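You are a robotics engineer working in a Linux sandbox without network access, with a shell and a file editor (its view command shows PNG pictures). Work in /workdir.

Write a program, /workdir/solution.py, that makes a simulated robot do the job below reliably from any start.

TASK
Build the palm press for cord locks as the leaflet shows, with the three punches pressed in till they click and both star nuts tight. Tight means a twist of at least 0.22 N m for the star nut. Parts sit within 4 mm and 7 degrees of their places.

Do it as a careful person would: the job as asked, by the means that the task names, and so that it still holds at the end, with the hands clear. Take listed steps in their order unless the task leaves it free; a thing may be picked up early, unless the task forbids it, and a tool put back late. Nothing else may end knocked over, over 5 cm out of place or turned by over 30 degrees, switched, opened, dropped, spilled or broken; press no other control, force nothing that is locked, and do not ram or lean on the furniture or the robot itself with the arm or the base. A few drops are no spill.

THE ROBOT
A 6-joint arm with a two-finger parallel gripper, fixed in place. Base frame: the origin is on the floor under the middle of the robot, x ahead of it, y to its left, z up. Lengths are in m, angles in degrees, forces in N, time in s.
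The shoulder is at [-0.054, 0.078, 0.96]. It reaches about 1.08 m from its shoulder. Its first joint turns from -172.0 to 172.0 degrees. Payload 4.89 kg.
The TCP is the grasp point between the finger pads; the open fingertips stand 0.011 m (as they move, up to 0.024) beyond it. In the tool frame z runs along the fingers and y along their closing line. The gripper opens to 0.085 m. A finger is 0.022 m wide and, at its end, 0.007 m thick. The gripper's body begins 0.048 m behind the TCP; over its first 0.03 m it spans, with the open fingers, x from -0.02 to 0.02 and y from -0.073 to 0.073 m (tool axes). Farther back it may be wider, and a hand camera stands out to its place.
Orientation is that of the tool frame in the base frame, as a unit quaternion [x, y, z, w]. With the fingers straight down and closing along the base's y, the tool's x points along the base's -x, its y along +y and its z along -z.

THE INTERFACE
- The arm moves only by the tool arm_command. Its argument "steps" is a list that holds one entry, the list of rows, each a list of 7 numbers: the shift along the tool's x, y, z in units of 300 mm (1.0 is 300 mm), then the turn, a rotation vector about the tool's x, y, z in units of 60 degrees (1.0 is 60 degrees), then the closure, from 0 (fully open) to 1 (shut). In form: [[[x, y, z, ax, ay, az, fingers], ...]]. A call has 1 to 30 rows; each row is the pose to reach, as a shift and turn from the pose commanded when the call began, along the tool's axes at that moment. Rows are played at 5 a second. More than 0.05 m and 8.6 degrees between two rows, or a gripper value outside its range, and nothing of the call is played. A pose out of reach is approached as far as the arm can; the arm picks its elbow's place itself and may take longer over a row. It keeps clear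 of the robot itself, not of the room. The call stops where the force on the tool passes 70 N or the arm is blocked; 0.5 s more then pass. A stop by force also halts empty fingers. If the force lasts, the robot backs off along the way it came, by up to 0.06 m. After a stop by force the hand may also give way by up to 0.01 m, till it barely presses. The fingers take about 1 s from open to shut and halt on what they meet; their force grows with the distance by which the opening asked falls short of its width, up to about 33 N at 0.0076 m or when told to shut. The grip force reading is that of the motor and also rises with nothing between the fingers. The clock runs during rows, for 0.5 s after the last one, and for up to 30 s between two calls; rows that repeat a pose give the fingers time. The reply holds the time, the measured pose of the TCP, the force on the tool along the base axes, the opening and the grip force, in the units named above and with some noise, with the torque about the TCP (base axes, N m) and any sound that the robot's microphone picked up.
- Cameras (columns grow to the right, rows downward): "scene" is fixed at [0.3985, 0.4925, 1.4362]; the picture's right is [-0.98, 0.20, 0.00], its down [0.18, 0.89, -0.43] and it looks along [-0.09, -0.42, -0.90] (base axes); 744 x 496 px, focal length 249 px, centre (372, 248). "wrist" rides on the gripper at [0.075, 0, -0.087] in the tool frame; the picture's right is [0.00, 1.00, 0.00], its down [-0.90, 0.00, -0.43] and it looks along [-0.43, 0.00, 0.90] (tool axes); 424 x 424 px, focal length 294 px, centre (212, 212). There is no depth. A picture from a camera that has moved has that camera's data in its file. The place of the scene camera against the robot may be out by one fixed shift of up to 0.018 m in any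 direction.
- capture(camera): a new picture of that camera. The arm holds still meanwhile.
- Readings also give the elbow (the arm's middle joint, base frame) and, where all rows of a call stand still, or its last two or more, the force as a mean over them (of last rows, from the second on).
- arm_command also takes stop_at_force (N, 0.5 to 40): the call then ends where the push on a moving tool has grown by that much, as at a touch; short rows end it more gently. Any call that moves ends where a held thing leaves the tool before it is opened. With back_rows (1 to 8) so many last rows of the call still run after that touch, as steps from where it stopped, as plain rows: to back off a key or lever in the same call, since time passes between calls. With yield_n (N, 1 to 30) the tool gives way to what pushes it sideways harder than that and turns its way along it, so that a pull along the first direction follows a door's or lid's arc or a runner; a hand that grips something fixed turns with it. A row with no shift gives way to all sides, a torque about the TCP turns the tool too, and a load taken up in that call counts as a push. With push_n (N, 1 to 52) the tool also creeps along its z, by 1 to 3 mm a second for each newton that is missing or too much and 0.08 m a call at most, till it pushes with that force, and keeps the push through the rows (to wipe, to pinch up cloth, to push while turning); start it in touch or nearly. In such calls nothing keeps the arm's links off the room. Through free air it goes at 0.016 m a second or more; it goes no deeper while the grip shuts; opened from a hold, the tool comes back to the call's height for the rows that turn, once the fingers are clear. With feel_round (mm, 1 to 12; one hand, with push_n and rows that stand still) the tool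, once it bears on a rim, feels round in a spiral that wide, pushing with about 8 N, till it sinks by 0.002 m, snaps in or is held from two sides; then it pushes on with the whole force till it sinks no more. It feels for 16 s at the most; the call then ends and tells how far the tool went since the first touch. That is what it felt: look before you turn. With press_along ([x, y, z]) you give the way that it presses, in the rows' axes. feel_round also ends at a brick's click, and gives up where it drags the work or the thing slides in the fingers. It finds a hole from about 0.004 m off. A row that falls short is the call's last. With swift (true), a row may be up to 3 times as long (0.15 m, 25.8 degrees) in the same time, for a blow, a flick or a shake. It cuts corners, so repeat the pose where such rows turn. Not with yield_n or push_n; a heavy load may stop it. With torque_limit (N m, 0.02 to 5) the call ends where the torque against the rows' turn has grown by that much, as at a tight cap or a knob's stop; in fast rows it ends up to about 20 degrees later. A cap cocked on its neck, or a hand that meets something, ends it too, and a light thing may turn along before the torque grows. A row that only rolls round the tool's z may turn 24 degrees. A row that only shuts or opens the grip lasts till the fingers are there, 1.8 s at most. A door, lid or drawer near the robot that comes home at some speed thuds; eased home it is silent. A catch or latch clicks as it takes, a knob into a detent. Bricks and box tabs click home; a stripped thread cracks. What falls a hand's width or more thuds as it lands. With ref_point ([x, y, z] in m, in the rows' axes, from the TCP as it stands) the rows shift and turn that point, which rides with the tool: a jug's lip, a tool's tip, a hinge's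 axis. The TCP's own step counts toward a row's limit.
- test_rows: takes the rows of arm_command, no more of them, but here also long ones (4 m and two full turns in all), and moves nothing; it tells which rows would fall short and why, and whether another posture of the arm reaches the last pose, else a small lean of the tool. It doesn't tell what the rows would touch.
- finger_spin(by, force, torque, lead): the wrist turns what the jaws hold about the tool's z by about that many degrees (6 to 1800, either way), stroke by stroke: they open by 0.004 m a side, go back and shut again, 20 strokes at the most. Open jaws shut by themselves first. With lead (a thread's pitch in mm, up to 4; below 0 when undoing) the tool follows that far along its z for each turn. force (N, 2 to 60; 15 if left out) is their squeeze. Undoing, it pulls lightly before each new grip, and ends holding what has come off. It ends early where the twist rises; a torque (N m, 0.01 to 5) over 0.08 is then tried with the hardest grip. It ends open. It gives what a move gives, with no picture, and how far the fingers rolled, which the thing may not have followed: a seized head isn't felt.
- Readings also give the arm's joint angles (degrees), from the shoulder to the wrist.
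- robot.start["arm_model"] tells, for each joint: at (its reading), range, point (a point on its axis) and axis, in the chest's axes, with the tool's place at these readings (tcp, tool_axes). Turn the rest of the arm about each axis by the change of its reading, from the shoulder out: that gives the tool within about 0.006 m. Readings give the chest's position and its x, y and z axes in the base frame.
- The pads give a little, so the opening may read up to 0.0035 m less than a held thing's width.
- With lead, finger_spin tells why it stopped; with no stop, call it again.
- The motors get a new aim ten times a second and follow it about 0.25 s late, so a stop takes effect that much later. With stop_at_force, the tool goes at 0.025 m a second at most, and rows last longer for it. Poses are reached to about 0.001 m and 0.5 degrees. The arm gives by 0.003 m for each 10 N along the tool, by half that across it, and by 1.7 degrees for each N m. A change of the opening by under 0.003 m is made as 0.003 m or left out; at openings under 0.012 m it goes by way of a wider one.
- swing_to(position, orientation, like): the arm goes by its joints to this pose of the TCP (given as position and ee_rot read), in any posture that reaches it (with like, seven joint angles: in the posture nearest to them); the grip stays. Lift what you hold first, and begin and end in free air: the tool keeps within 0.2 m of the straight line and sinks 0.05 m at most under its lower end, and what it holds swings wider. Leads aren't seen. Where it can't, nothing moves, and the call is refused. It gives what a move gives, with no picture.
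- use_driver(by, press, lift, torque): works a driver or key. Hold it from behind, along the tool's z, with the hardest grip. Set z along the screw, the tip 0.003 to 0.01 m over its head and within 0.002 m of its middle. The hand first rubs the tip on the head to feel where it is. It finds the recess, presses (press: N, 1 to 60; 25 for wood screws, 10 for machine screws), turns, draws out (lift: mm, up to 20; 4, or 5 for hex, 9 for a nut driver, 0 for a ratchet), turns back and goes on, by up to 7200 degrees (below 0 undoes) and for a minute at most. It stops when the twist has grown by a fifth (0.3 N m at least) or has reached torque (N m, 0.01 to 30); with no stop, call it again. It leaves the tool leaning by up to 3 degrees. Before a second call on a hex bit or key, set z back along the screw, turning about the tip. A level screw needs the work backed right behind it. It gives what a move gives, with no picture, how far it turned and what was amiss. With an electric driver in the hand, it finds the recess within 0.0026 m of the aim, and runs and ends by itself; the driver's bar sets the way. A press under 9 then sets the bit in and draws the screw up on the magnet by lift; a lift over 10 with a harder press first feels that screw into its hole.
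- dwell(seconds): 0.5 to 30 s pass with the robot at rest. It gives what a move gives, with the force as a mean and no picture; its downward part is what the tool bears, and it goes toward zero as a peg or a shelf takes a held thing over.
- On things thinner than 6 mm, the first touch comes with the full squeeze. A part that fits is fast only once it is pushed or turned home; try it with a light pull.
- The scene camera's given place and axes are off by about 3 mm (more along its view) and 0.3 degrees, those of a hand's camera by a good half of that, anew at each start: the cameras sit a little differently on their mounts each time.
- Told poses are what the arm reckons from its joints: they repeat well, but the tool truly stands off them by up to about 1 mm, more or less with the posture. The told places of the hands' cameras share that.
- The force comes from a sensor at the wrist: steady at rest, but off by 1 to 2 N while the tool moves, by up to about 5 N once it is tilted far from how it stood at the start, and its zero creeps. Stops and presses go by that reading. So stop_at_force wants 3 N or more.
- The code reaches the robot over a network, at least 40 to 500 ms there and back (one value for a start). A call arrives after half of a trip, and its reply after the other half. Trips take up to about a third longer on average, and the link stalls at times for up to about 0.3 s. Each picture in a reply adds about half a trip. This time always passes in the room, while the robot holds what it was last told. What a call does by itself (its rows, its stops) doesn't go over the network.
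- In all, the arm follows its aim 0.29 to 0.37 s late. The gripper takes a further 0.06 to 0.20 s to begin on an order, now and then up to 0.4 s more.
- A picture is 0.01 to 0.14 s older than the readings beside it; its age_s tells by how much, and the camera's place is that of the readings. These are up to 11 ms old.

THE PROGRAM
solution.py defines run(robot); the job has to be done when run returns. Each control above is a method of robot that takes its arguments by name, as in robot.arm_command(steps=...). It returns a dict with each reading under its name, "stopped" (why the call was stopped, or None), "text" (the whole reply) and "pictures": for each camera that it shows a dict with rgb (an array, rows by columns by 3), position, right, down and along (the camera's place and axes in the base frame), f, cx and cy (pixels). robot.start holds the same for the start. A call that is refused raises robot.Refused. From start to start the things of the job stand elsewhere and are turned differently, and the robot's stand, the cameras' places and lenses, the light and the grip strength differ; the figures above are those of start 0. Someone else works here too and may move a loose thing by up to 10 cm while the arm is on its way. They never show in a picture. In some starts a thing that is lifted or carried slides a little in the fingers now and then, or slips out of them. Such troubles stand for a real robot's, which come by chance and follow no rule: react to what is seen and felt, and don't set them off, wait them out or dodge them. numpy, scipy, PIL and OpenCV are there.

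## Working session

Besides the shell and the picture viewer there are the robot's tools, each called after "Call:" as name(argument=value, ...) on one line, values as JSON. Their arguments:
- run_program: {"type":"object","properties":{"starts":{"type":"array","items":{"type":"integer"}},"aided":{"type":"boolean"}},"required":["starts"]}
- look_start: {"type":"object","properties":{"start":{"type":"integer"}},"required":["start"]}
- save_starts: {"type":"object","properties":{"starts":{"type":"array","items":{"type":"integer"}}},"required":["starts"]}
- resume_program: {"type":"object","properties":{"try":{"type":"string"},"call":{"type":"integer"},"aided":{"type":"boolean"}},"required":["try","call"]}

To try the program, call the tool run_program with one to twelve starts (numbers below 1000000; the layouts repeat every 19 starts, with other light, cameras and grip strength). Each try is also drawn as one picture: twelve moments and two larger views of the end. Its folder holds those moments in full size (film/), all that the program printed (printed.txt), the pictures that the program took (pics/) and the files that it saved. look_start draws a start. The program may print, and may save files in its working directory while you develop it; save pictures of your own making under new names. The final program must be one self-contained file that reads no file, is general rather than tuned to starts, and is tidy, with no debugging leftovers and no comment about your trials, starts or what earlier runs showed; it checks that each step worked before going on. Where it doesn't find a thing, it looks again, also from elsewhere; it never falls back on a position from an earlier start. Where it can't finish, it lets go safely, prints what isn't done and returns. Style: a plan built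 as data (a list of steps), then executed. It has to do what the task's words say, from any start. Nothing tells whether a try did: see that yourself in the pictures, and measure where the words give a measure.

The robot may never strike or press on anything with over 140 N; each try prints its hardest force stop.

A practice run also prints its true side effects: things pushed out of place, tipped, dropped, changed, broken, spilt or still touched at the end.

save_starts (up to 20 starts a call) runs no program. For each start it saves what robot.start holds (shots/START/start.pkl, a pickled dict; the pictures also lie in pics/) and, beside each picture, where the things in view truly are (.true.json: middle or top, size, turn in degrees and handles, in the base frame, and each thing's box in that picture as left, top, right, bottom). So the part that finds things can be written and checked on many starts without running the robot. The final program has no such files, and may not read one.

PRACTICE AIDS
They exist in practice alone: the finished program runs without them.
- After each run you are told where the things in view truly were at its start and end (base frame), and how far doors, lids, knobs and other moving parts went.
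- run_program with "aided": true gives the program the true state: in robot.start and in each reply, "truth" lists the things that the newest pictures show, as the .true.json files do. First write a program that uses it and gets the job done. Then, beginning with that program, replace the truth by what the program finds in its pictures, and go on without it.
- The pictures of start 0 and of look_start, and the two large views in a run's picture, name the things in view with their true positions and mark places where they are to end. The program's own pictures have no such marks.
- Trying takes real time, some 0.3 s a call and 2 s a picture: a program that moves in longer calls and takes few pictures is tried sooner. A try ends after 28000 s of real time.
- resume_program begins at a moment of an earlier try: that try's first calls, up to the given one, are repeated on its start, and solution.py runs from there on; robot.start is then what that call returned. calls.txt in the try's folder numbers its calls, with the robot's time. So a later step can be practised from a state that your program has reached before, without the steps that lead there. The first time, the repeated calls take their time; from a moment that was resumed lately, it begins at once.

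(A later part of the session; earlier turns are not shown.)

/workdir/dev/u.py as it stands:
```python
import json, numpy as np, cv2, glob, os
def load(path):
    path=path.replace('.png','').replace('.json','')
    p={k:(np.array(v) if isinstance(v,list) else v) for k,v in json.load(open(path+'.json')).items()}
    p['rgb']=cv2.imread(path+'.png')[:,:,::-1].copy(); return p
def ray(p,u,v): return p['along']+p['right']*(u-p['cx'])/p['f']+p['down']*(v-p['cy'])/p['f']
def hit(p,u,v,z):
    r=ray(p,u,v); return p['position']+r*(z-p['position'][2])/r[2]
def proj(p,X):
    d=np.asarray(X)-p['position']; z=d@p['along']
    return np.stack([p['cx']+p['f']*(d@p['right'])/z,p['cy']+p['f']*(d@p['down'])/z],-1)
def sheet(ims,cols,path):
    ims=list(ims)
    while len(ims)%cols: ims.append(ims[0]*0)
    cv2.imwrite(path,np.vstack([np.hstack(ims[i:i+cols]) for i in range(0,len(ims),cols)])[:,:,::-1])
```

Call:
run_program(starts=[10], aided=true)

```text
start 10: the program ran to its end; ended at 84 s after 65 calls; force stops 0; side effects: none; picture: runs/004_start10/film.png
truly, at the start (base frame, m): red ram bar middle [0.525, 0.17, 0.755], turned 103.0 degrees; blue bridge middle [0.73, 0.25, 0.755], turned -90.0 degrees; nest cup middle [0.496, 0.414, 0.76], turned -111.0 degrees; nest cup middle [0.754, 0.629, 0.754], turned 176.0 degrees; nest cup middle [0.83, 0.404, 0.751], turned -134.0 degrees; stop collar middle [0.511, 0.464, 0.754], turned 25.0 degrees; die spring middle [0.528, 0.596, 0.767], turned 41.0 degrees; guide bush middle [0.482, -0.006, 0.752], turned -13.0 degrees; stop collar middle [0.666, 0.397, 0.754], turned 8.0 degrees; die spring middle [0.678, 0.509, 0.767], turned 89.0 degrees; guide bush middle [0.613, -0.037, 0.759], turned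 -106.0 degrees; push rod middle [0.7, -0.07, 0.792], turned -90.0 degrees; punch middle [0.839, 0.056, 0.749], turned 33.0 degrees; punch middle [0.737, 0.014, 0.758], turned 107.0 degrees; punch middle [0.82, 0.242, 0.749], turned -93.0 degrees; star nut middle [0.64, -0.098, 0.757], turned -72.0 degrees
truly, at the end (base frame, m): red ram bar middle [0.525, 0.17, 0.755], turned 103.0 degrees; blue bridge middle [0.73, 0.25, 0.755], turned -90.0 degrees; nest cup middle [0.496, 0.414, 0.76], turned -111.0 degrees; nest cup middle [0.754, 0.629, 0.754], turned 176.0 degrees; nest cup middle [0.83, 0.404, 0.751], turned -134.0 degrees; stop collar middle [0.511, 0.464, 0.754], turned 25.0 degrees; die spring middle [0.528, 0.596, 0.767], turned 41.0 degrees; guide bush middle [0.482, -0.006, 0.752], turned -13.0 degrees; stop collar middle [0.666, 0.397, 0.754], turned 8.0 degrees; die spring middle [0.678, 0.509, 0.767], turned 89.0 degrees; guide bush middle [0.613, -0.037, 0.759], turned -106.0 degrees; push rod middle [0.7, -0.07, 0.792], turned -90.0 degrees; punch middle [0.839, 0.056, 0.749], turned 33.0 degrees; punch middle [0.737, 0.014, 0.758], turned 107.0 degrees; punch middle [0.82, 0.242, 0.749], turned -93.0 degrees; star nut middle [0.64, -0.098, 0.757], turned -72.0 degrees
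[0.9975, 0.3091, 0.9932] None
[0.987, 0.1993, 0.9933] None
[0.9756, 0.0906, 0.9936] None
[0.9577, 0.3117, 0.8938] None
[0.9472, 0.2006, 0.8933] None
[0.9357, 0.0906, 0.8937] None
```

```bash
cd /workdir; python3 - <<'E'
import sys; sys.path.insert(0,'dev')
from u import *
f=sorted(glob.glob('runs/004_start10/pics/*wrist.png'))[1:]
print(f)
sheet([cv2.resize(load(x)['rgb'][::-1,::-1],None,fx=1.4,fy=1.4,interpolation=cv2.INTER_CUBIC) for x in f[:6]],3,'view/a.png')
sheet([load(x)['rgb'][::-1,::-1] for x in f[6:]],4,'view/b.png')
E
```

```text
['runs/004_start10/pics/004_wrist.png', 'runs/004_start10/pics/006_wrist.png', 'runs/004_start10/pics/008_wrist.png', 'runs/004_start10/pics/011_wrist.png', 'runs/004_start10/pics/013_wrist.png', 'runs/004_start10/pics/015_wrist.png', 'runs/004_start10/pics/022_wrist.png', 'runs/004_start10/pics/024_wrist.png', 'runs/004_start10/pics/029_wrist.png', 'runs/004_start10/pics/031_wrist.png', 'runs/004_start10/pics/036_wrist.png', 'runs/004_start10/pics/038_wrist.png', 'runs/004_start10/pics/043_wrist.png', 'runs/004_start10/pics/045_wrist.png', 'runs/004_start10/pics/050_wrist.png', 'runs/004_start10/pics/053_wrist.png', 'runs/004_start10/pics/058_wrist.png', 'runs/004_start10/pics/060_wrist.png', 'runs/004_start10/pics/065_wrist.png', 'runs/004_start10/pics/067_wrist.png', 'runs/004_start10/pics/072_wrist.png', 'runs/004_start10/pics/075_wrist.png', 'runs/004_start10/pics/078_wrist.png']
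```

View /workdir/view/a.png

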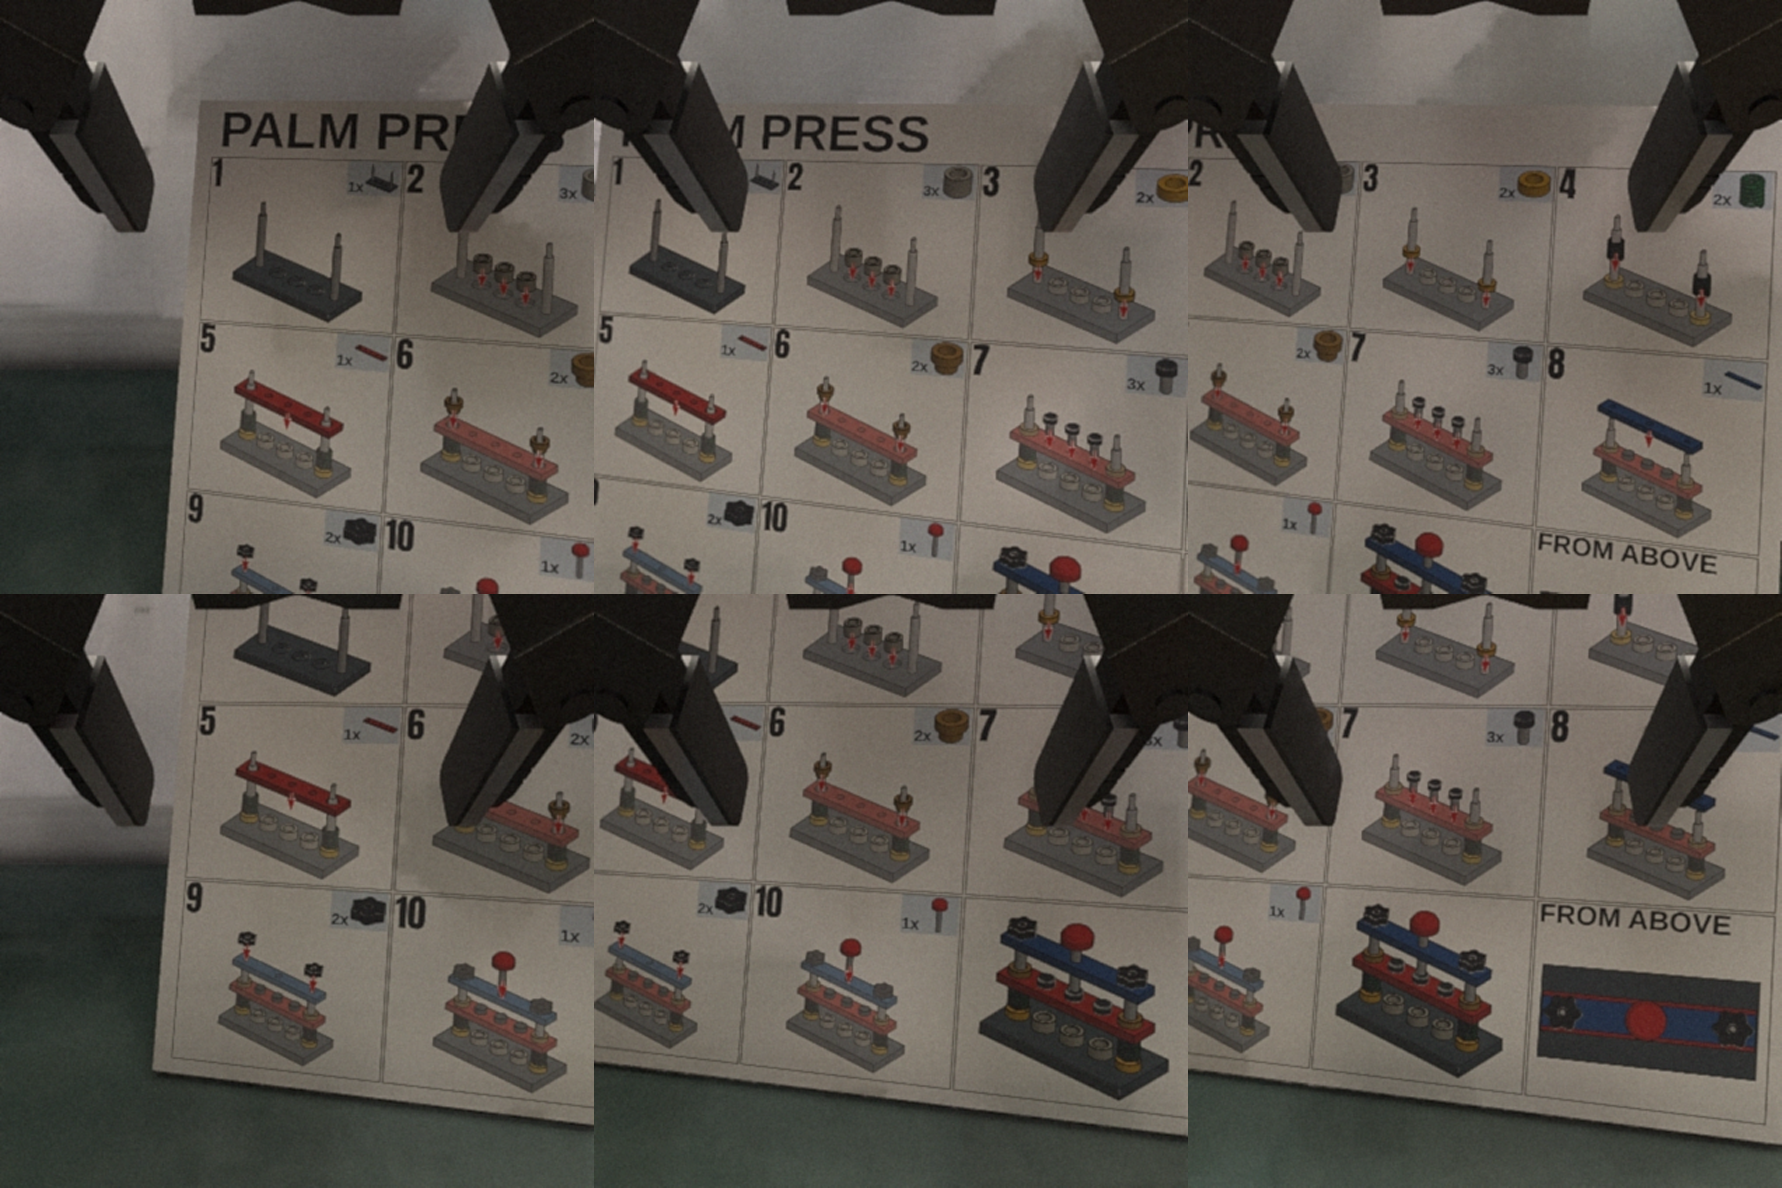

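View /workdir/view/b.png

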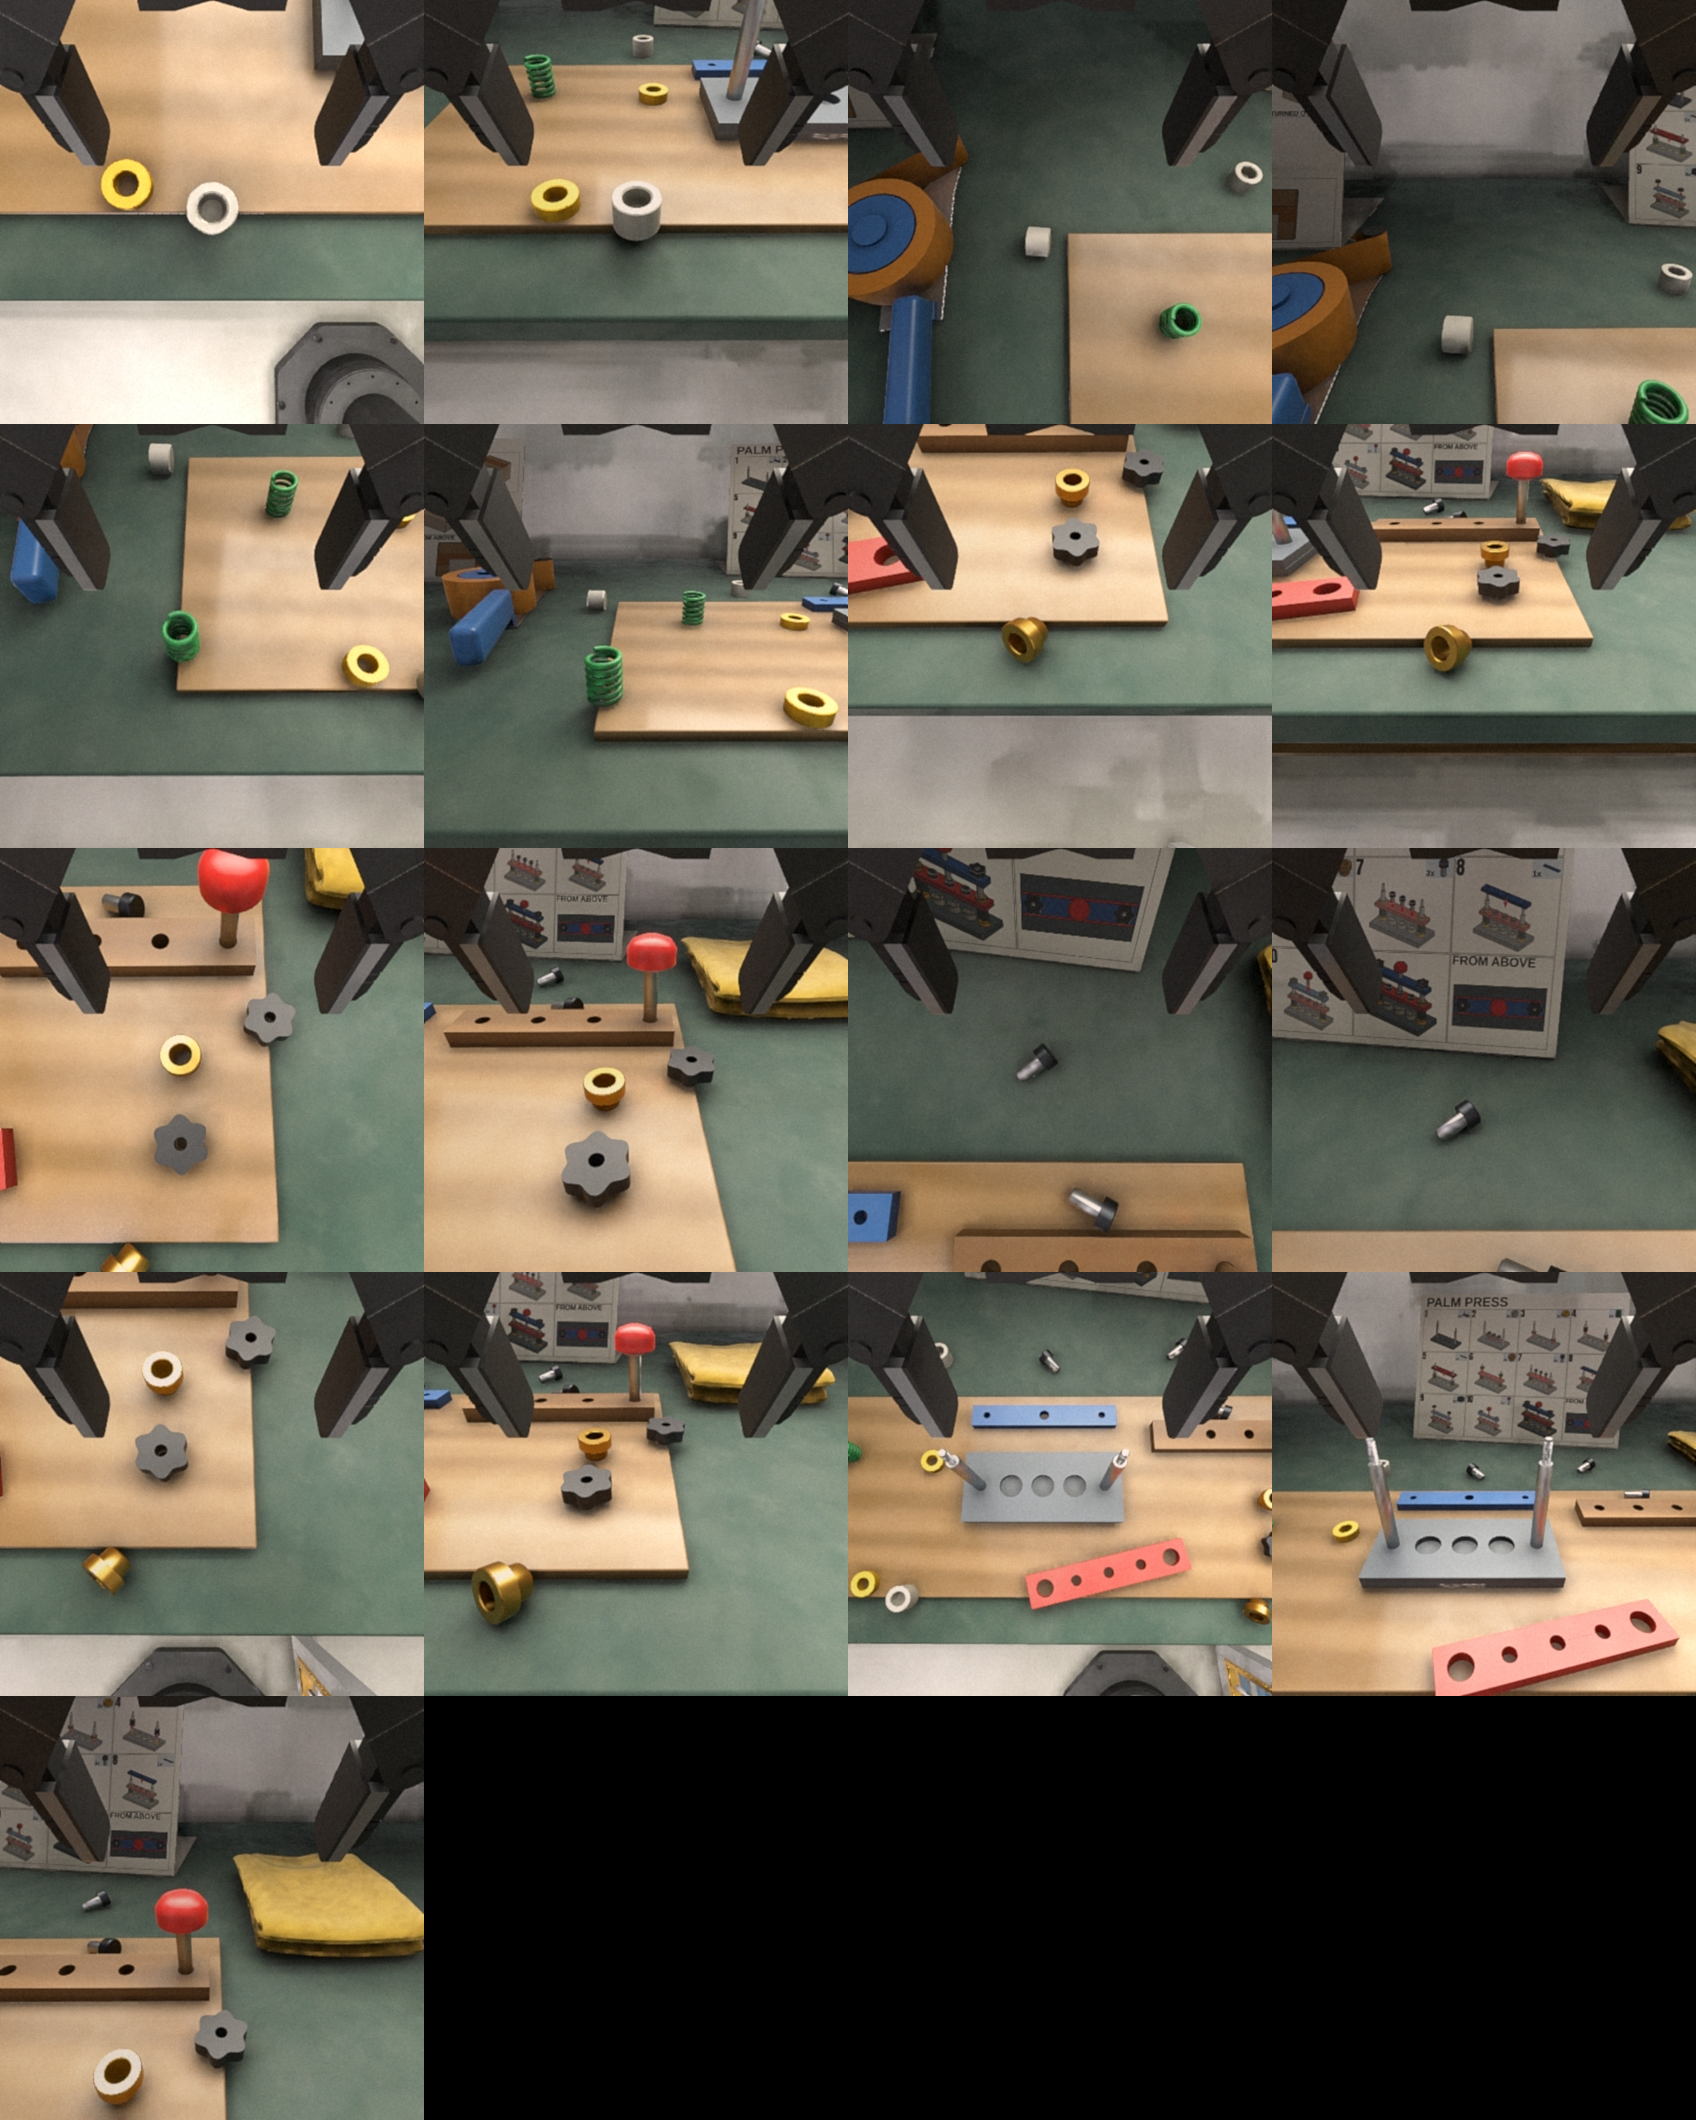

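```bash
cd /workdir; python3 - <<'E'
import sys; sys.path.insert(0,'dev')
from u import *
def crop(n,X,h=40,s=400):
    p=load(f'runs/004_start10/pics/{n:03d}_wrist'); u,v=proj(p,X)
    M=np.array([[-2*h/s,0,u+h-.5],[0,-2*h/s,v+h-.5]])
    return cv2.warpAffine(p['rgb'],M,(s,s),flags=cv2.INTER_CUBIC|cv2.WARP_INVERSE_MAP)
sheet([crop(75,[.63,.325,.875],30),crop(75,[.63,.175,.875],30),crop(75,[.6,.25,.765],60),crop(67,[.482,-.006,.752]),crop(53,[.54,-.04,.757],45),crop(58,[.737,.014,.758],32),crop(78,[.7,-.07,.80],60),crop(38,[.528,.596,.767])],4,'view/a.png')
p=load('runs/004_start10/pics/072_wrist')
for u,v in [(163,213),(195,213),(227,213),(115,249),(275,249),(126,181),(267,181)]:
    print(hit(p,424-u,424-v,.765).round(4))
E
```

```text
[0.6333 0.2901 0.765 ]
[0.6334 0.2493 0.765 ]
[0.6334 0.2085 0.765 ]
[0.5874 0.3478 0.765 ]
[0.5877 0.1496 0.765 ]
[0.6765 0.3405 0.765 ]
[0.6765 0.1557 0.765 ]
```

View /workdir/view/a.png

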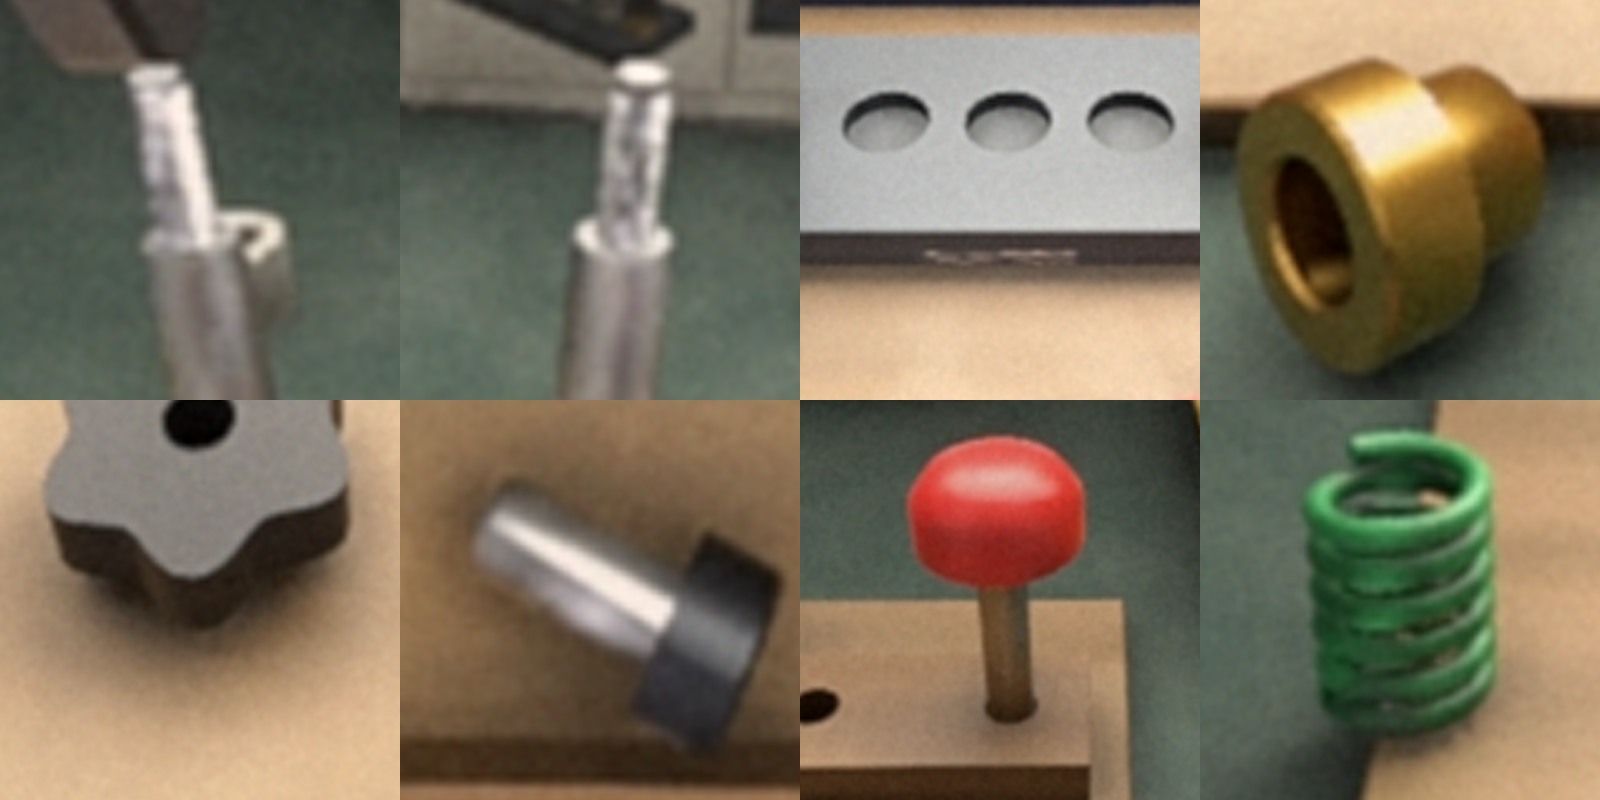

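```bash
cd /workdir; cat > dev/k0.py <<'E'
import numpy as np, cv2, time, pickle
from scipy.spatial.transform import Rotation
X_, Y_, Z_ = np.eye(3)
DOWN = np.array([[-1., 0, 0], [0, 1, 0], [0, 0, -1]])
CAM = np.array([0.075, 0, -0.087])
def unit(v): return v / np.maximum(np.linalg.norm(v, axis=-1, keepdims=True), 1e-12)
def turn(axis, deg): return Rotation.from_rotvec(np.radians(deg) * unit(np.asarray(axis, float))).as_matrix()
def pose(R, p):
    T = np.eye(4); T[:3, :3] = R; T[:3, 3] = p
    return T
class Kin:
    def __init__(self, start):
        m = start['arm_model']; pt = np.array(m['point']); ax = np.array(m['axis'])
        self.origin = np.array(start['chest position']) + pt[0]
        flat = lambda v: np.linalg.norm(v - (v @ ax[1]) * ax[1])
        self.upper, self.fore = flat(pt[3] - pt[1]), flat(pt[4] - pt[3])
        self.side = (pt[5] - pt[0]) @ ax[1]
        self.link = (pt[5] - pt[6]) @ ax[5]
        self.hand = (np.array(m['tcp']) - pt[5]) @ ax[6]
        self.limits = np.radians(np.array(m['range'])[[0, 1, 3, 4, 5, 6]])
    def solve(self, T):
        T = np.asarray(T); x, z = T[..., :3, 0], T[..., :3, 2]
        w = T[..., :3, 3] - self.hand * z - self.origin
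        q1 = np.arctan2(w[..., 1], w[..., 0]) - np.arcsin(np.clip(self.side / np.hypot(w[..., 0], w[..., 1]), -1, 1))
        out = np.stack([np.cos(q1), np.sin(q1), 0 * q1], -1); across = np.cross(Z_, out)
        a = unit(np.cross(across, z)); w1 = w + self.link * a
        r, h = (w1 * out).sum(-1), w1[..., 2]
        c = (r * r + h * h - self.upper ** 2 - self.fore ** 2) / (2 * self.upper * self.fore)
        q3 = np.arccos(np.clip(c, -1, 1))
        q2 = np.arctan2(r, h) - np.arctan2(self.fore * np.sin(q3), self.upper + self.fore * np.cos(q3))
        q4 = q2 + q3 + np.arctan2(-a[..., 2], -(a * out).sum(-1))
        q5 = np.arccos((z * across).sum(-1))
        q6 = np.arctan2((np.cross(a, x) * z).sum(-1), (a * x).sum(-1))
        q = np.stack([q1, q2, q3, q4, q5, q6], -1)
        m = np.radians([3, 3, 14, 5, 5, 6])
        return q, ((q > self.limits[:, 0] + m) & (q < self.limits[:, 1] - m)).all(-1)
    def forward(self, q):
        q1, q2, q3, q4, q5, q6 = (np.asarray(q)[..., i, None] for i in range(6))
        out = np.cos(q1) * X_ + np.sin(q1) * Y_; across = np.cross(Z_, out)
        lean = lambda t: np.sin(t) * out + np.cos(t) * Z_
        a = -lean(q2 + q3 - q4 + np.pi / 2)
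        z = np.cos(q5) * across + np.sin(q5) * np.cross(a, across)
        x = np.cos(q6) * a + np.sin(q6) * np.cross(z, a)
        p = self.origin + self.upper * lean(q2) + self.fore * lean(q2 + q3) + self.side * across - self.link * a + self.hand * z
        T = np.zeros(p.shape[:-1] + (4, 4)); T[..., 3, 3] = 1
        T[..., :3, 0], T[..., :3, 1], T[..., :3, 2], T[..., :3, 3] = x, np.cross(z, x), z, p
        return T
class Arm:
    def __init__(s, robot):
        s.r = robot; s.kin = Kin(robot.start); s.g = 0.; s.note(robot.start)
    def note(s, r):
        s.last = r; s.T = pose(Rotation.from_quat(r['ee_rot']).as_matrix(), r['position']); return r
    def play(s, Ts, g=None, **kw):
        if g is not None: s.g = g
        while len(Ts):
            D = np.linalg.inv(s.T) @ np.array(Ts[:30]); w = Rotation.from_matrix(D[:, :3, :3]).as_rotvec()
            n = len(D); big = np.nonzero(np.linalg.norm(w, axis=1) > 2.9)[0]
            if len(big): n = big[0]
            rows = np.c_[D[:n, :3, 3] / .3, np.degrees(w[:n]) / 60, np.full(n, s.g)]
            s.note(s.r.arm_command(steps=[rows.tolist()], **kw)); Ts = Ts[n:]
            if s.last['stopped']: print('stopped', s.last['stopped']); break
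        return s.last
    def line(s, T, g=None, step=.045, hold=0, **kw):
        w = Rotation.from_matrix(s.T[:3, :3].T @ T[:3, :3]).as_rotvec(); d = T[:3, 3] - s.T[:3, 3]
        n = max(1, int(np.ceil(max(np.linalg.norm(d) / step, np.degrees(np.linalg.norm(w)) / 8))))
        Ts = [pose(s.T[:3, :3] @ Rotation.from_rotvec(w * i / n).as_matrix(), s.T[:3, 3] + d * i / n) for i in range(1, n + 1)]
        return s.play(Ts + [T] * hold, g, **kw)
    def joint(s, T, hold=1):
        q0, _ = s.kin.solve(s.T); q1, ok = s.kin.solve(T); assert ok, np.degrees(q1)
        for n in range(1, 200):
            f = np.linspace(0, 1, n + 1)[:, None]
            Ts = s.kin.forward(q0 + (q1 - q0) * f)
            z = s.T[2, 3] + (T[2, 3] - s.T[2, 3]) * f[:, 0]; Ts[:, 2, 3] = np.maximum(Ts[:, 2, 3], z)
            D = np.linalg.inv(Ts[:-1]) @ Ts[1:]
            if np.linalg.norm(D[:, :3, 3], axis=1).max() < .046 and Rotation.from_matrix(D[:, :3, :3]).magnitude().max() < np.radians(8): break
        return s.play(list(Ts[1:]) + [T] * hold)
def view(target, dist, roll, tilt, lean=0., aim=8.):
    """tool pose: camera looks at target; roll about vertical; tool pitched by tilt about its y, leaning outward by lean"""
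    target = np.array(target, float); out = unit(target * [1, 1, 0])
    R = turn(np.cross(out, Z_), lean) @ turn(Z_, roll) @ turn(-Y_, tilt) @ DOWN
    a = np.radians(25.4 - aim)
    return pose(R, target - dist * R @ np.array([-np.sin(a), 0, np.cos(a)]) - R @ CAM)
E
python3 - <<'E'
import sys; sys.path.insert(0,'dev')
from k0 import *
for s in (0,5,10):
    st=pickle.load(open(f'shots/{s}/start.pkl','rb')); k=Kin(st); print(vars(k) if s==0 else '')
    T=pose(Rotation.from_quat(st['ee_rot']).as_matrix(),st['position']); q,ok=k.solve(T); print(np.degrees(q).round(1),ok,st['joint angles'],np.abs(k.forward(q)-T).max())
T=pose(Rotation.from_quat([0.001, 0.941, 0.0, 0.339]).as_matrix(),[0.7495, 0.2003, 0.9411]); q,ok=k.solve(T);print(np.degrees(q).round(1),np.abs(k.forward(q)-T).max())
for s in range(19):
    st=pickle.load(open(f'shots/{s}/start.pkl','rb')); k=Kin(st); w=st['pictures']['wrist']; R=Rotation.from_quat(st['ee_rot']).as_matrix()
    print(s,k.origin.round(4),round(k.hand,4),((w['position']-st['position'])@R).round(4),(w['along']@R).round(4),(w['right']@R).round(4))
p=pickle.load(open('shots/10/start.pkl','rb'))['pictures']['scene']; print({a:b for a,b in p.items() if a!='rgb'})
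E
cat dev/k0.py > solution.py; cat >> solution.py <<'E'
def run(robot):
    a=Arm(robot); sc=robot.start['pictures']['scene']
    p=np.array([0.50,0.30,1.02]); v=p-sc['position']; yaw=np.degrees(np.arctan2(v[1],v[0]))
    tl=turn(np.cross(unit(v*[1,1,0]),Z_),-25)
    for roll,g in ((0,0),(0,.68),(90,.68),(90,0)):
        T=pose(tl@turn(Z_,yaw+roll)@DOWN,p)
        a.joint(T); r=a.line(T,g=g,hold=5); print(r['text'])
        pickle.dump((r,robot.capture(camera='scene'),robot.capture(camera='wrist')),open(f'g_{roll}_{g}.pkl','wb'))
    T=pose(DOWN,[0.55,0.3,0.95]); a.joint(T)
    for g in (0,.15,.3,.45,.55,.65,.75,.85,1):
        r=a.line(T,g=g,hold=5); print(g,r['opening'],r['gripper_force'],r['position'],r['ee_rot']); robot.capture(camera='wrist')
E
```

```text
{'origin': array([0.0599, 0.    , 0.9598]), 'upper': np.float64(0.42498609849954544), 'fore': np.float64(0.3919450076955725), 'side': np.float64(0.13392816), 'link': np.float64(0.10002178000000003), 'hand': np.float64(0.24209486), 'limits': array([[-2.96705973,  2.96705973],
       [-1.65806279,  1.95476876],
       [ 0.03490659,  2.86233997],
       [-1.15191731,  4.76474886],
       [-2.96705973,  2.96705973],
       [-3.05432619,  3.05432619]])}
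[55.5  9.  87.1 96.1 90.  55.6] True [55.5, 9.0, 0.0, 87.2, 96.1, 90.0, 55.5] 1.1102230246251565e-16

[-38.2  -2.3 111.  108.7  90.  -38.2] True [-38.2, -2.2, 0.0, 111.0, 108.8, 90.0, -38.2] 2.220446049250313e-16

[-5.7  8.6 86.8 95.5 90.  -5.7] True [-5.7, 8.6, 0.0, 86.8, 95.5, 90.0, -5.6] 1.6263032587282567e-16
[  7.   27.6 106.5 173.5  94.5   5.5] 2.220446049250313e-16
0 [0.0599 0.     0.9598] 0.2421 [ 0.0747  0.0007 -0.0879] [-4.291e-01  2.000e-04  9.033e-01] [ 1.e-04  1.e+00 -1.e-04]
1 [ 6.01e-02 -2.00e-04  9.60e-01] 0.242 [ 0.0745 -0.0001 -0.088 ] [-4.330e-01  1.000e-04  9.013e-01] [-8.e-04  1.e+00 -5.e-04]
2 [ 5.990e-02 -1.000e-04  9.599e-01] 0.2421 [ 0.0757 -0.0001 -0.088 ] [-0.4309 -0.001   0.9024] [-1.e-04  1.e+00  1.e-03]
3 [0.06   0.     0.9599] 0.242 [ 0.0749  0.0009 -0.0881] [-0.43   -0.0023  0.9029] [-0.0011  1.      0.002 ]
4 [0.0599 0.     0.9599] 0.2421 [ 0.0755  0.     -0.0878] [-0.4314  0.      0.9021] [1.3e-03 1.0e+00 6.0e-04]
5 [ 6.010e-02 -1.000e-04  9.599e-01] 0.242 [ 0.0751 -0.0007 -0.0881] [-0.431  -0.0014  0.9024] [-6.0e-04  1.0e+00  1.2e-03]
6 [0.0599 0.     0.9599] 0.2421 [ 0.0756 -0.     -0.0876] [-4.306e-01 -3.000e-04  9.025e-01] [-1.6e-03  1.0e+00 -5.0e-04]
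7 [0.06   0.     0.9599] 0.2421 [ 0.0757 -0.     -0.0882] [-4.307e-01 -1.000e-04  9.026e-01] [1.5e-03 1.0e+00 7.0e-04]
8 [0.06   0.     0.9599] 0.242 [ 0.0757 -0.0003 -0.0879] [-4.313e-01  9.000e-04  9.022e-01] [ 8.e-04  1.e+00 -7.e-04]
9 [ 5.98e-02 -1.00e-04  9.60e-01] 0.2421 [ 0.0762  0.0002 -0.0882] [-4.299e-01 -2.000e-04  9.028e-01] [3.e-04 1.e+00 5.e-04]
10 [5.99e-02 1.00e-04 9.60e-01] 0.242 [ 0.0754 -0.0002 -0.0882] [-0.431  -0.0016  0.9024] [0.0012 1.     0.0024]
11 [6.000e-02 2.000e-04 9.598e-01] 0.2421 [ 0.0752  0.0004 -0.0878] [-4.304e-01 -3.000e-04  9.026e-01] [9.e-04 1.e+00 8.e-04]
12 [6.010e-02 1.000e-04 9.601e-01] 0.2421 [ 0.0744  0.0002 -0.088 ] [-4.305e-01  1.000e-04  9.026e-01] [6.e-04 1.e+00 2.e-04]
13 [0.06   0.     0.9599] 0.242 [ 0.0751  0.0006 -0.088 ] [-4.314e-01 -5.000e-04  9.022e-01] [-1.e-03  1.e+00  1.e-04]
14 [0.06   0.     0.9601] 0.242 [ 0.0753  0.0004 -0.0877] [-4.290e-01 -9.000e-04  9.032e-01] [7.0e-04 1.0e+00 1.3e-03]
15 [0.06 0.   0.96] 0.2421 [ 0.0754 -0.0007 -0.0878] [-0.4319  0.0012  0.9019] [ 3.0e-04  1.0e+00 -1.1e-03]
16 [6.01e-02 1.00e-04 9.60e-01] 0.242 [ 0.0756 -0.0002 -0.0879] [-4.300e-01  3.000e-04  9.028e-01] [-2.e-04  1.e+00 -5.e-04]
17 [6.000e-02 1.000e-04 9.601e-01] 0.2421 [ 0.0753  0.0004 -0.0883] [-4.310e-01 -9.000e-04  9.024e-01] [5.0e-04 1.0e+00 1.2e-03]
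18 [ 6.000e-02 -2.000e-04  9.601e-01] 0.2421 [ 0.0756  0.0001 -0.0881] [-4.298e-01  2.000e-04  9.029e-01] [7.e-04 1.e+00 2.e-04]
{'position': array([0.2327, 0.4932, 1.2816]), 'right': array([-0.4711, -0.8821,  0.    ]), 'down': array([-0.5326,  0.2844, -0.7972]), 'along': array([ 0.7032, -0.3755, -0.6038]), 'f': 345.4, 'cx': 372.0, 'cy': 248.0, 'age_s': 0.044}
```

Call:
run_program(starts=[10])

```text
start 10: the program ran to its end; ended at 40 s after 35 calls; force stops 0; side effects: none; picture: runs/005_start10/film.png
truly, at the start (base frame, m): red ram bar middle [0.525, 0.17, 0.755], turned 103.0 degrees; blue bridge middle [0.73, 0.25, 0.755], turned -90.0 degrees; nest cup middle [0.496, 0.414, 0.76], turned -111.0 degrees; nest cup middle [0.754, 0.629, 0.754], turned 176.0 degrees; nest cup middle [0.83, 0.404, 0.751], turned -134.0 degrees; stop collar middle [0.511, 0.464, 0.754], turned 25.0 degrees; die spring middle [0.528, 0.596, 0.767], turned 41.0 degrees; guide bush middle [0.482, -0.006, 0.752], turned -13.0 degrees; stop collar middle [0.666, 0.397, 0.754], turned 8.0 degrees; die spring middle [0.678, 0.509, 0.767], turned 89.0 degrees; guide bush middle [0.613, -0.037, 0.759], turned -106.0 degrees; push rod middle [0.7, -0.07, 0.792], turned -90.0 degrees; punch middle [0.839, 0.056, 0.749], turned 33.0 degrees; punch middle [0.737, 0.014, 0.758], turned 107.0 degrees; punch middle [0.82, 0.242, 0.749], turned -93.0 degrees; star nut middle [0.64, -0.098, 0.757], turned -72.0 degrees
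truly, at the end (base frame, m): red ram bar middle [0.525, 0.17, 0.755], turned 103.0 degrees; blue bridge middle [0.73, 0.25, 0.755], turned -90.0 degrees; nest cup middle [0.496, 0.414, 0.76], turned -111.0 degrees; nest cup middle [0.754, 0.629, 0.754], turned 176.0 degrees; nest cup middle [0.83, 0.404, 0.751], turned -134.0 degrees; stop collar middle [0.511, 0.464, 0.754], turned 25.0 degrees; die spring middle [0.528, 0.596, 0.767], turned 41.0 degrees; guide bush middle [0.482, -0.006, 0.752], turned -13.0 degrees; stop collar middle [0.666, 0.397, 0.754], turned 8.0 degrees; die spring middle [0.678, 0.509, 0.767], turned 89.0 degrees; guide bush middle [0.613, -0.037, 0.759], turned -106.0 degrees; push rod middle [0.7, -0.07, 0.792], turned -90.0 degrees; punch middle [0.839, 0.056, 0.749], turned 33.0 degrees; punch middle [0.737, 0.014, 0.758], turned 107.0 degrees; punch middle [0.82, 0.242, 0.749], turned -93.0 degrees; star nut middle [0.64, -0.098, 0.757], turned -72.0 degrees
time: 4.1
position: [0.5007, 0.2998, 1.0199]
ee_rot: [0.302, 0.929, 0.067, -0.205]
contact_force: [-0.4, 0.3, 0.0]
mean force: [-0.35, 0.21, 0.1]
wrist_torque: [-0.02, -0.04, 0.02]
opening: 0.0852
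gripper_force: 0.0
joint angles: [11.2, 11.8, 0.0, 93.9, 88.2, 72.0, 44.4]
elbow: [0.144, 0.0239, 1.376]
joints allow a turn about the tool's z of: [130.0, -220.0]
chest position: [-0.0001, 0.0001, 0.96]
chest axes: [[1.0, 0.0, 0.0], [0.0, 1.0, 0.0], [0.0, 0.0, 1.0]]
time: 7.7
position: [0.4997, 0.3001, 1.02]
ee_rot: [0.301, 0.929, 0.066, -0.204]
contact_force: [-0.2, -0.2, -0.2]
mean force: [-0.18, -0.19, -0.23]
wrist_torque: [0.05, 0.01, 0.0]
opening: 0.0276
gripper_force: 0.0
joint angles: [11.3, 11.7, 0.0, 94.0, 88.3, 72.1, 44.4]
elbow: [0.143, 0.024, 1.376]
joints allow a turn about the tool's z of: [130.0, -220.0]
chest position: [-0.0001, 0.0001, 0.96]
chest axes: [[1.0, 0.0, 0.0], [0.0, 1.0, 0.0], [0.0, 0.0, 1.0]]
time: 13.6
position: [0.5001, 0.3, 1.02]
ee_rot: [-0.443, 0.87, 0.193, -0.098]
contact_force: [-0.6, -0.4, 0.3]
mean force: [-0.61, -0.38, 0.16]
wrist_torque: [0.06, -0.08, -0.02]
opening: 0.0276
gripper_force: 0.0
joint angles: [11.1, 11.7, 0.0, 94.1, 88.3, 71.9, -45.7]
elbow: [0.143, 0.024, 1.376]
joints allow a turn about the tool's z of: [220.0, -130.0]
chest position: [-0.0001, 0.0001, 0.96]
chest axes: [[1.0, 0.0, 0.0], [0.0, 1.0, 0.0], [0.0, 0.0, 1.0]]
time: 17.2
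position: [0.4999, 0.2998, 1.0202]
ee_rot: [-0.442, 0.87, 0.193, -0.099]
contact_force: [-0.4, -0.3, 0.1]
mean force: [-0.15, -0.32, 0.0]
wrist_torque: [0.06, -0.04, -0.02]
opening: 0.0852
gripper_force: 0.1
joint angles: [11.2, 11.8, 0.0, 93.9, 88.1, 72.0, -45.5]
elbow: [0.1443, 0.024, 1.3759]
joints allow a turn about the tool's z of: [220.0, -130.0]
chest position: [-0.0001, 0.0001, 0.96]
chest axes: [[1.0, 0.0, 0.0], [0.0, 1.0, 0.0], [0.0, 0.0, 1.0]]
0 0.0852 0.1 [0.5508, 0.2994, 0.95] [0.002, 1.0, 0.002, 0.0]
0.15 0.0723 0.0 [0.5496, 0.2999, 0.9498] [-0.003, 1.0, 0.002, 0.0]
0.3 0.0591 0.1 [0.5496, 0.3001, 0.9498] [0.002, 1.0, -0.004, 0.002]
0.45 0.0471 0.0 [0.55, 0.301, 0.95] [0.002, 1.0, 0.002, 0.0]
0.55 0.0384 0.0 [0.5506, 0.2999, 0.9499] [-0.002, 1.0, 0.002, 0.0]
0.65 0.0303 0.0 [0.5496, 0.2997, 0.9502] [-0.003, 1.0, -0.002, -0.003]
0.75 0.0213 0.1 [0.5502, 0.2991, 0.9503] [0.004, 1.0, 0.0, 0.003]
0.85 0.0123 0.0 [0.55, 0.3005, 0.9501] [-0.001, 1.0, 0.002, 0.0]
1 0.0 21.2 [0.55, 0.3006, 0.9502] [-0.001, 1.0, -0.002, -0.002]
```

```bash
cd /workdir; ls runs/005_start10 | head -20; python3 - <<'E'
import sys; sys.path.insert(0,'dev')
from u import *; from k0 import *
f=sorted(glob.glob('runs/005_start10/pics/*wrist.png'))[-9:]
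L=[l for l in open('runs/005_start10/printed.txt')][-9:]
import re
for x,l in zip(f,L):
    p=load(x); a=re.findall(r'\[.*?\]',l); pos,q=eval(a[0]),eval(a[1]); R=Rotation.from_quat(q).as_matrix()
    print(p['position'],p['right'],((p['position']-pos)@R).round(4),(p['along']@R).round(4),(p['right']@R).round(4))
ims=[]
for n in ('0_0','0_0.68','90_0.68','90_0'):
    g=glob.glob(f'**/g_{n}.pkl',recursive=True)[0]
    r,s,w=pickle.load(open(g,'rb')); p=s['pictures']['scene']; T=pose(Rotation.from_quat(r['ee_rot']).as_matrix(),r['position'])
    # resample onto the tool plane facing the camera, 0.6 mm/px
    ax=1 if n[0]=='0' else 0
    a,z=np.meshgrid(np.arange(-.135,.135,.0006),np.arange(-.30,.04,.0006))
    P=T[:3,3]+a[...,None]*T[:3,ax]+z[...,None]*T[:3,2]
    uv=proj(p,P).astype(np.float32)-.5; im=cv2.remap(p['rgb'],uv[...,0],uv[...,1],cv2.INTER_CUBIC)
    im=(255*(im/255.)**.6).astype(np.uint8)
    for k in np.arange(-.12,.121,.02): x=int((k+.135)/.0006); im[::4,x]=(255,0,0) if abs(k)>1e-6 else (0,0,255)
    for k in np.arange(-.28,.03,.02): y=int((k+.30)/.0006); im[y,::4]=(255,0,0) if abs(k)>1e-6 else (0,0,255)
    ims.append(im); print((p['position']-T[:3,3])@T[:3,:3])
sheet(ims,4,'view/a.png')
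E
```

```text
calls.txt
film
film.png
g_0_0.68.pkl
g_0_0.pkl
g_90_0.68.pkl
g_90_0.pkl
pics
printed.txt
solution.py
[0.4752 0.2991 1.038 ] [0.0028 1.     0.0013] [ 0.0756 -0.0003 -0.088 ] [-0.4315 -0.002   0.9021] [0.0012 1.     0.0027]
[0.4739 0.2988 1.0378] [-0.0061  1.      0.0015] [ 0.0757 -0.0003 -0.088 ] [-0.4312 -0.0022  0.9023] [1.0e-04 1.0e+00 2.5e-03]
[0.474  0.3008 1.0377] [ 0.0025  1.     -0.0098] [ 0.0752 -0.0003 -0.0882] [-0.4301 -0.001   0.9028] [0.0015 1.     0.0018]
[0.4748 0.3005 1.038 ] [0.0019 1.     0.0021] [ 0.0752 -0.0004 -0.088 ] [-4.304e-01 -8.000e-04  9.027e-01] [0.0021 1.     0.0019]
[0.4751 0.2984 1.0381] [-0.0066  1.      0.002 ] [ 0.0755 -0.0008 -0.0882] [-4.305e-01 -7.000e-04  9.026e-01] [0.0026 1.     0.002 ]
[0.4744 0.2992 1.0387] [-0.0067  1.     -0.0057] [ 0.0757 -0.0004 -0.088 ] [-0.4321 -0.0013  0.9018] [7.0e-04 1.0e+00 1.7e-03]
[0.4742 0.2994 1.0377] [ 0.005   1.     -0.0019] [ 0.0755 -0.0003 -0.0879] [-4.316e-01 -4.000e-04  9.021e-01] [0.003  1.     0.0019]
[0.4747 0.2995 1.0384] [-0.0038  1.      0.0019] [ 0.0753 -0.0005 -0.0883] [-0.4302 -0.0012  0.9028] [0.0018 1.     0.0021]
[0.475  0.3005 1.0386] [-0.0034  1.     -0.0054] [ 0.0754 -0.0003 -0.0881] [-4.302e-01 -6.000e-04  9.027e-01] [0.0014 1.     0.0014]
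[ 0.40995803 -0.00103323 -0.09822317]
[ 4.08792439e-01 -2.05759423e-04 -9.94980867e-02]
[ 0.00095451  0.40954272 -0.09765967]
[ 0.0016778   0.40952098 -0.09705213]
```

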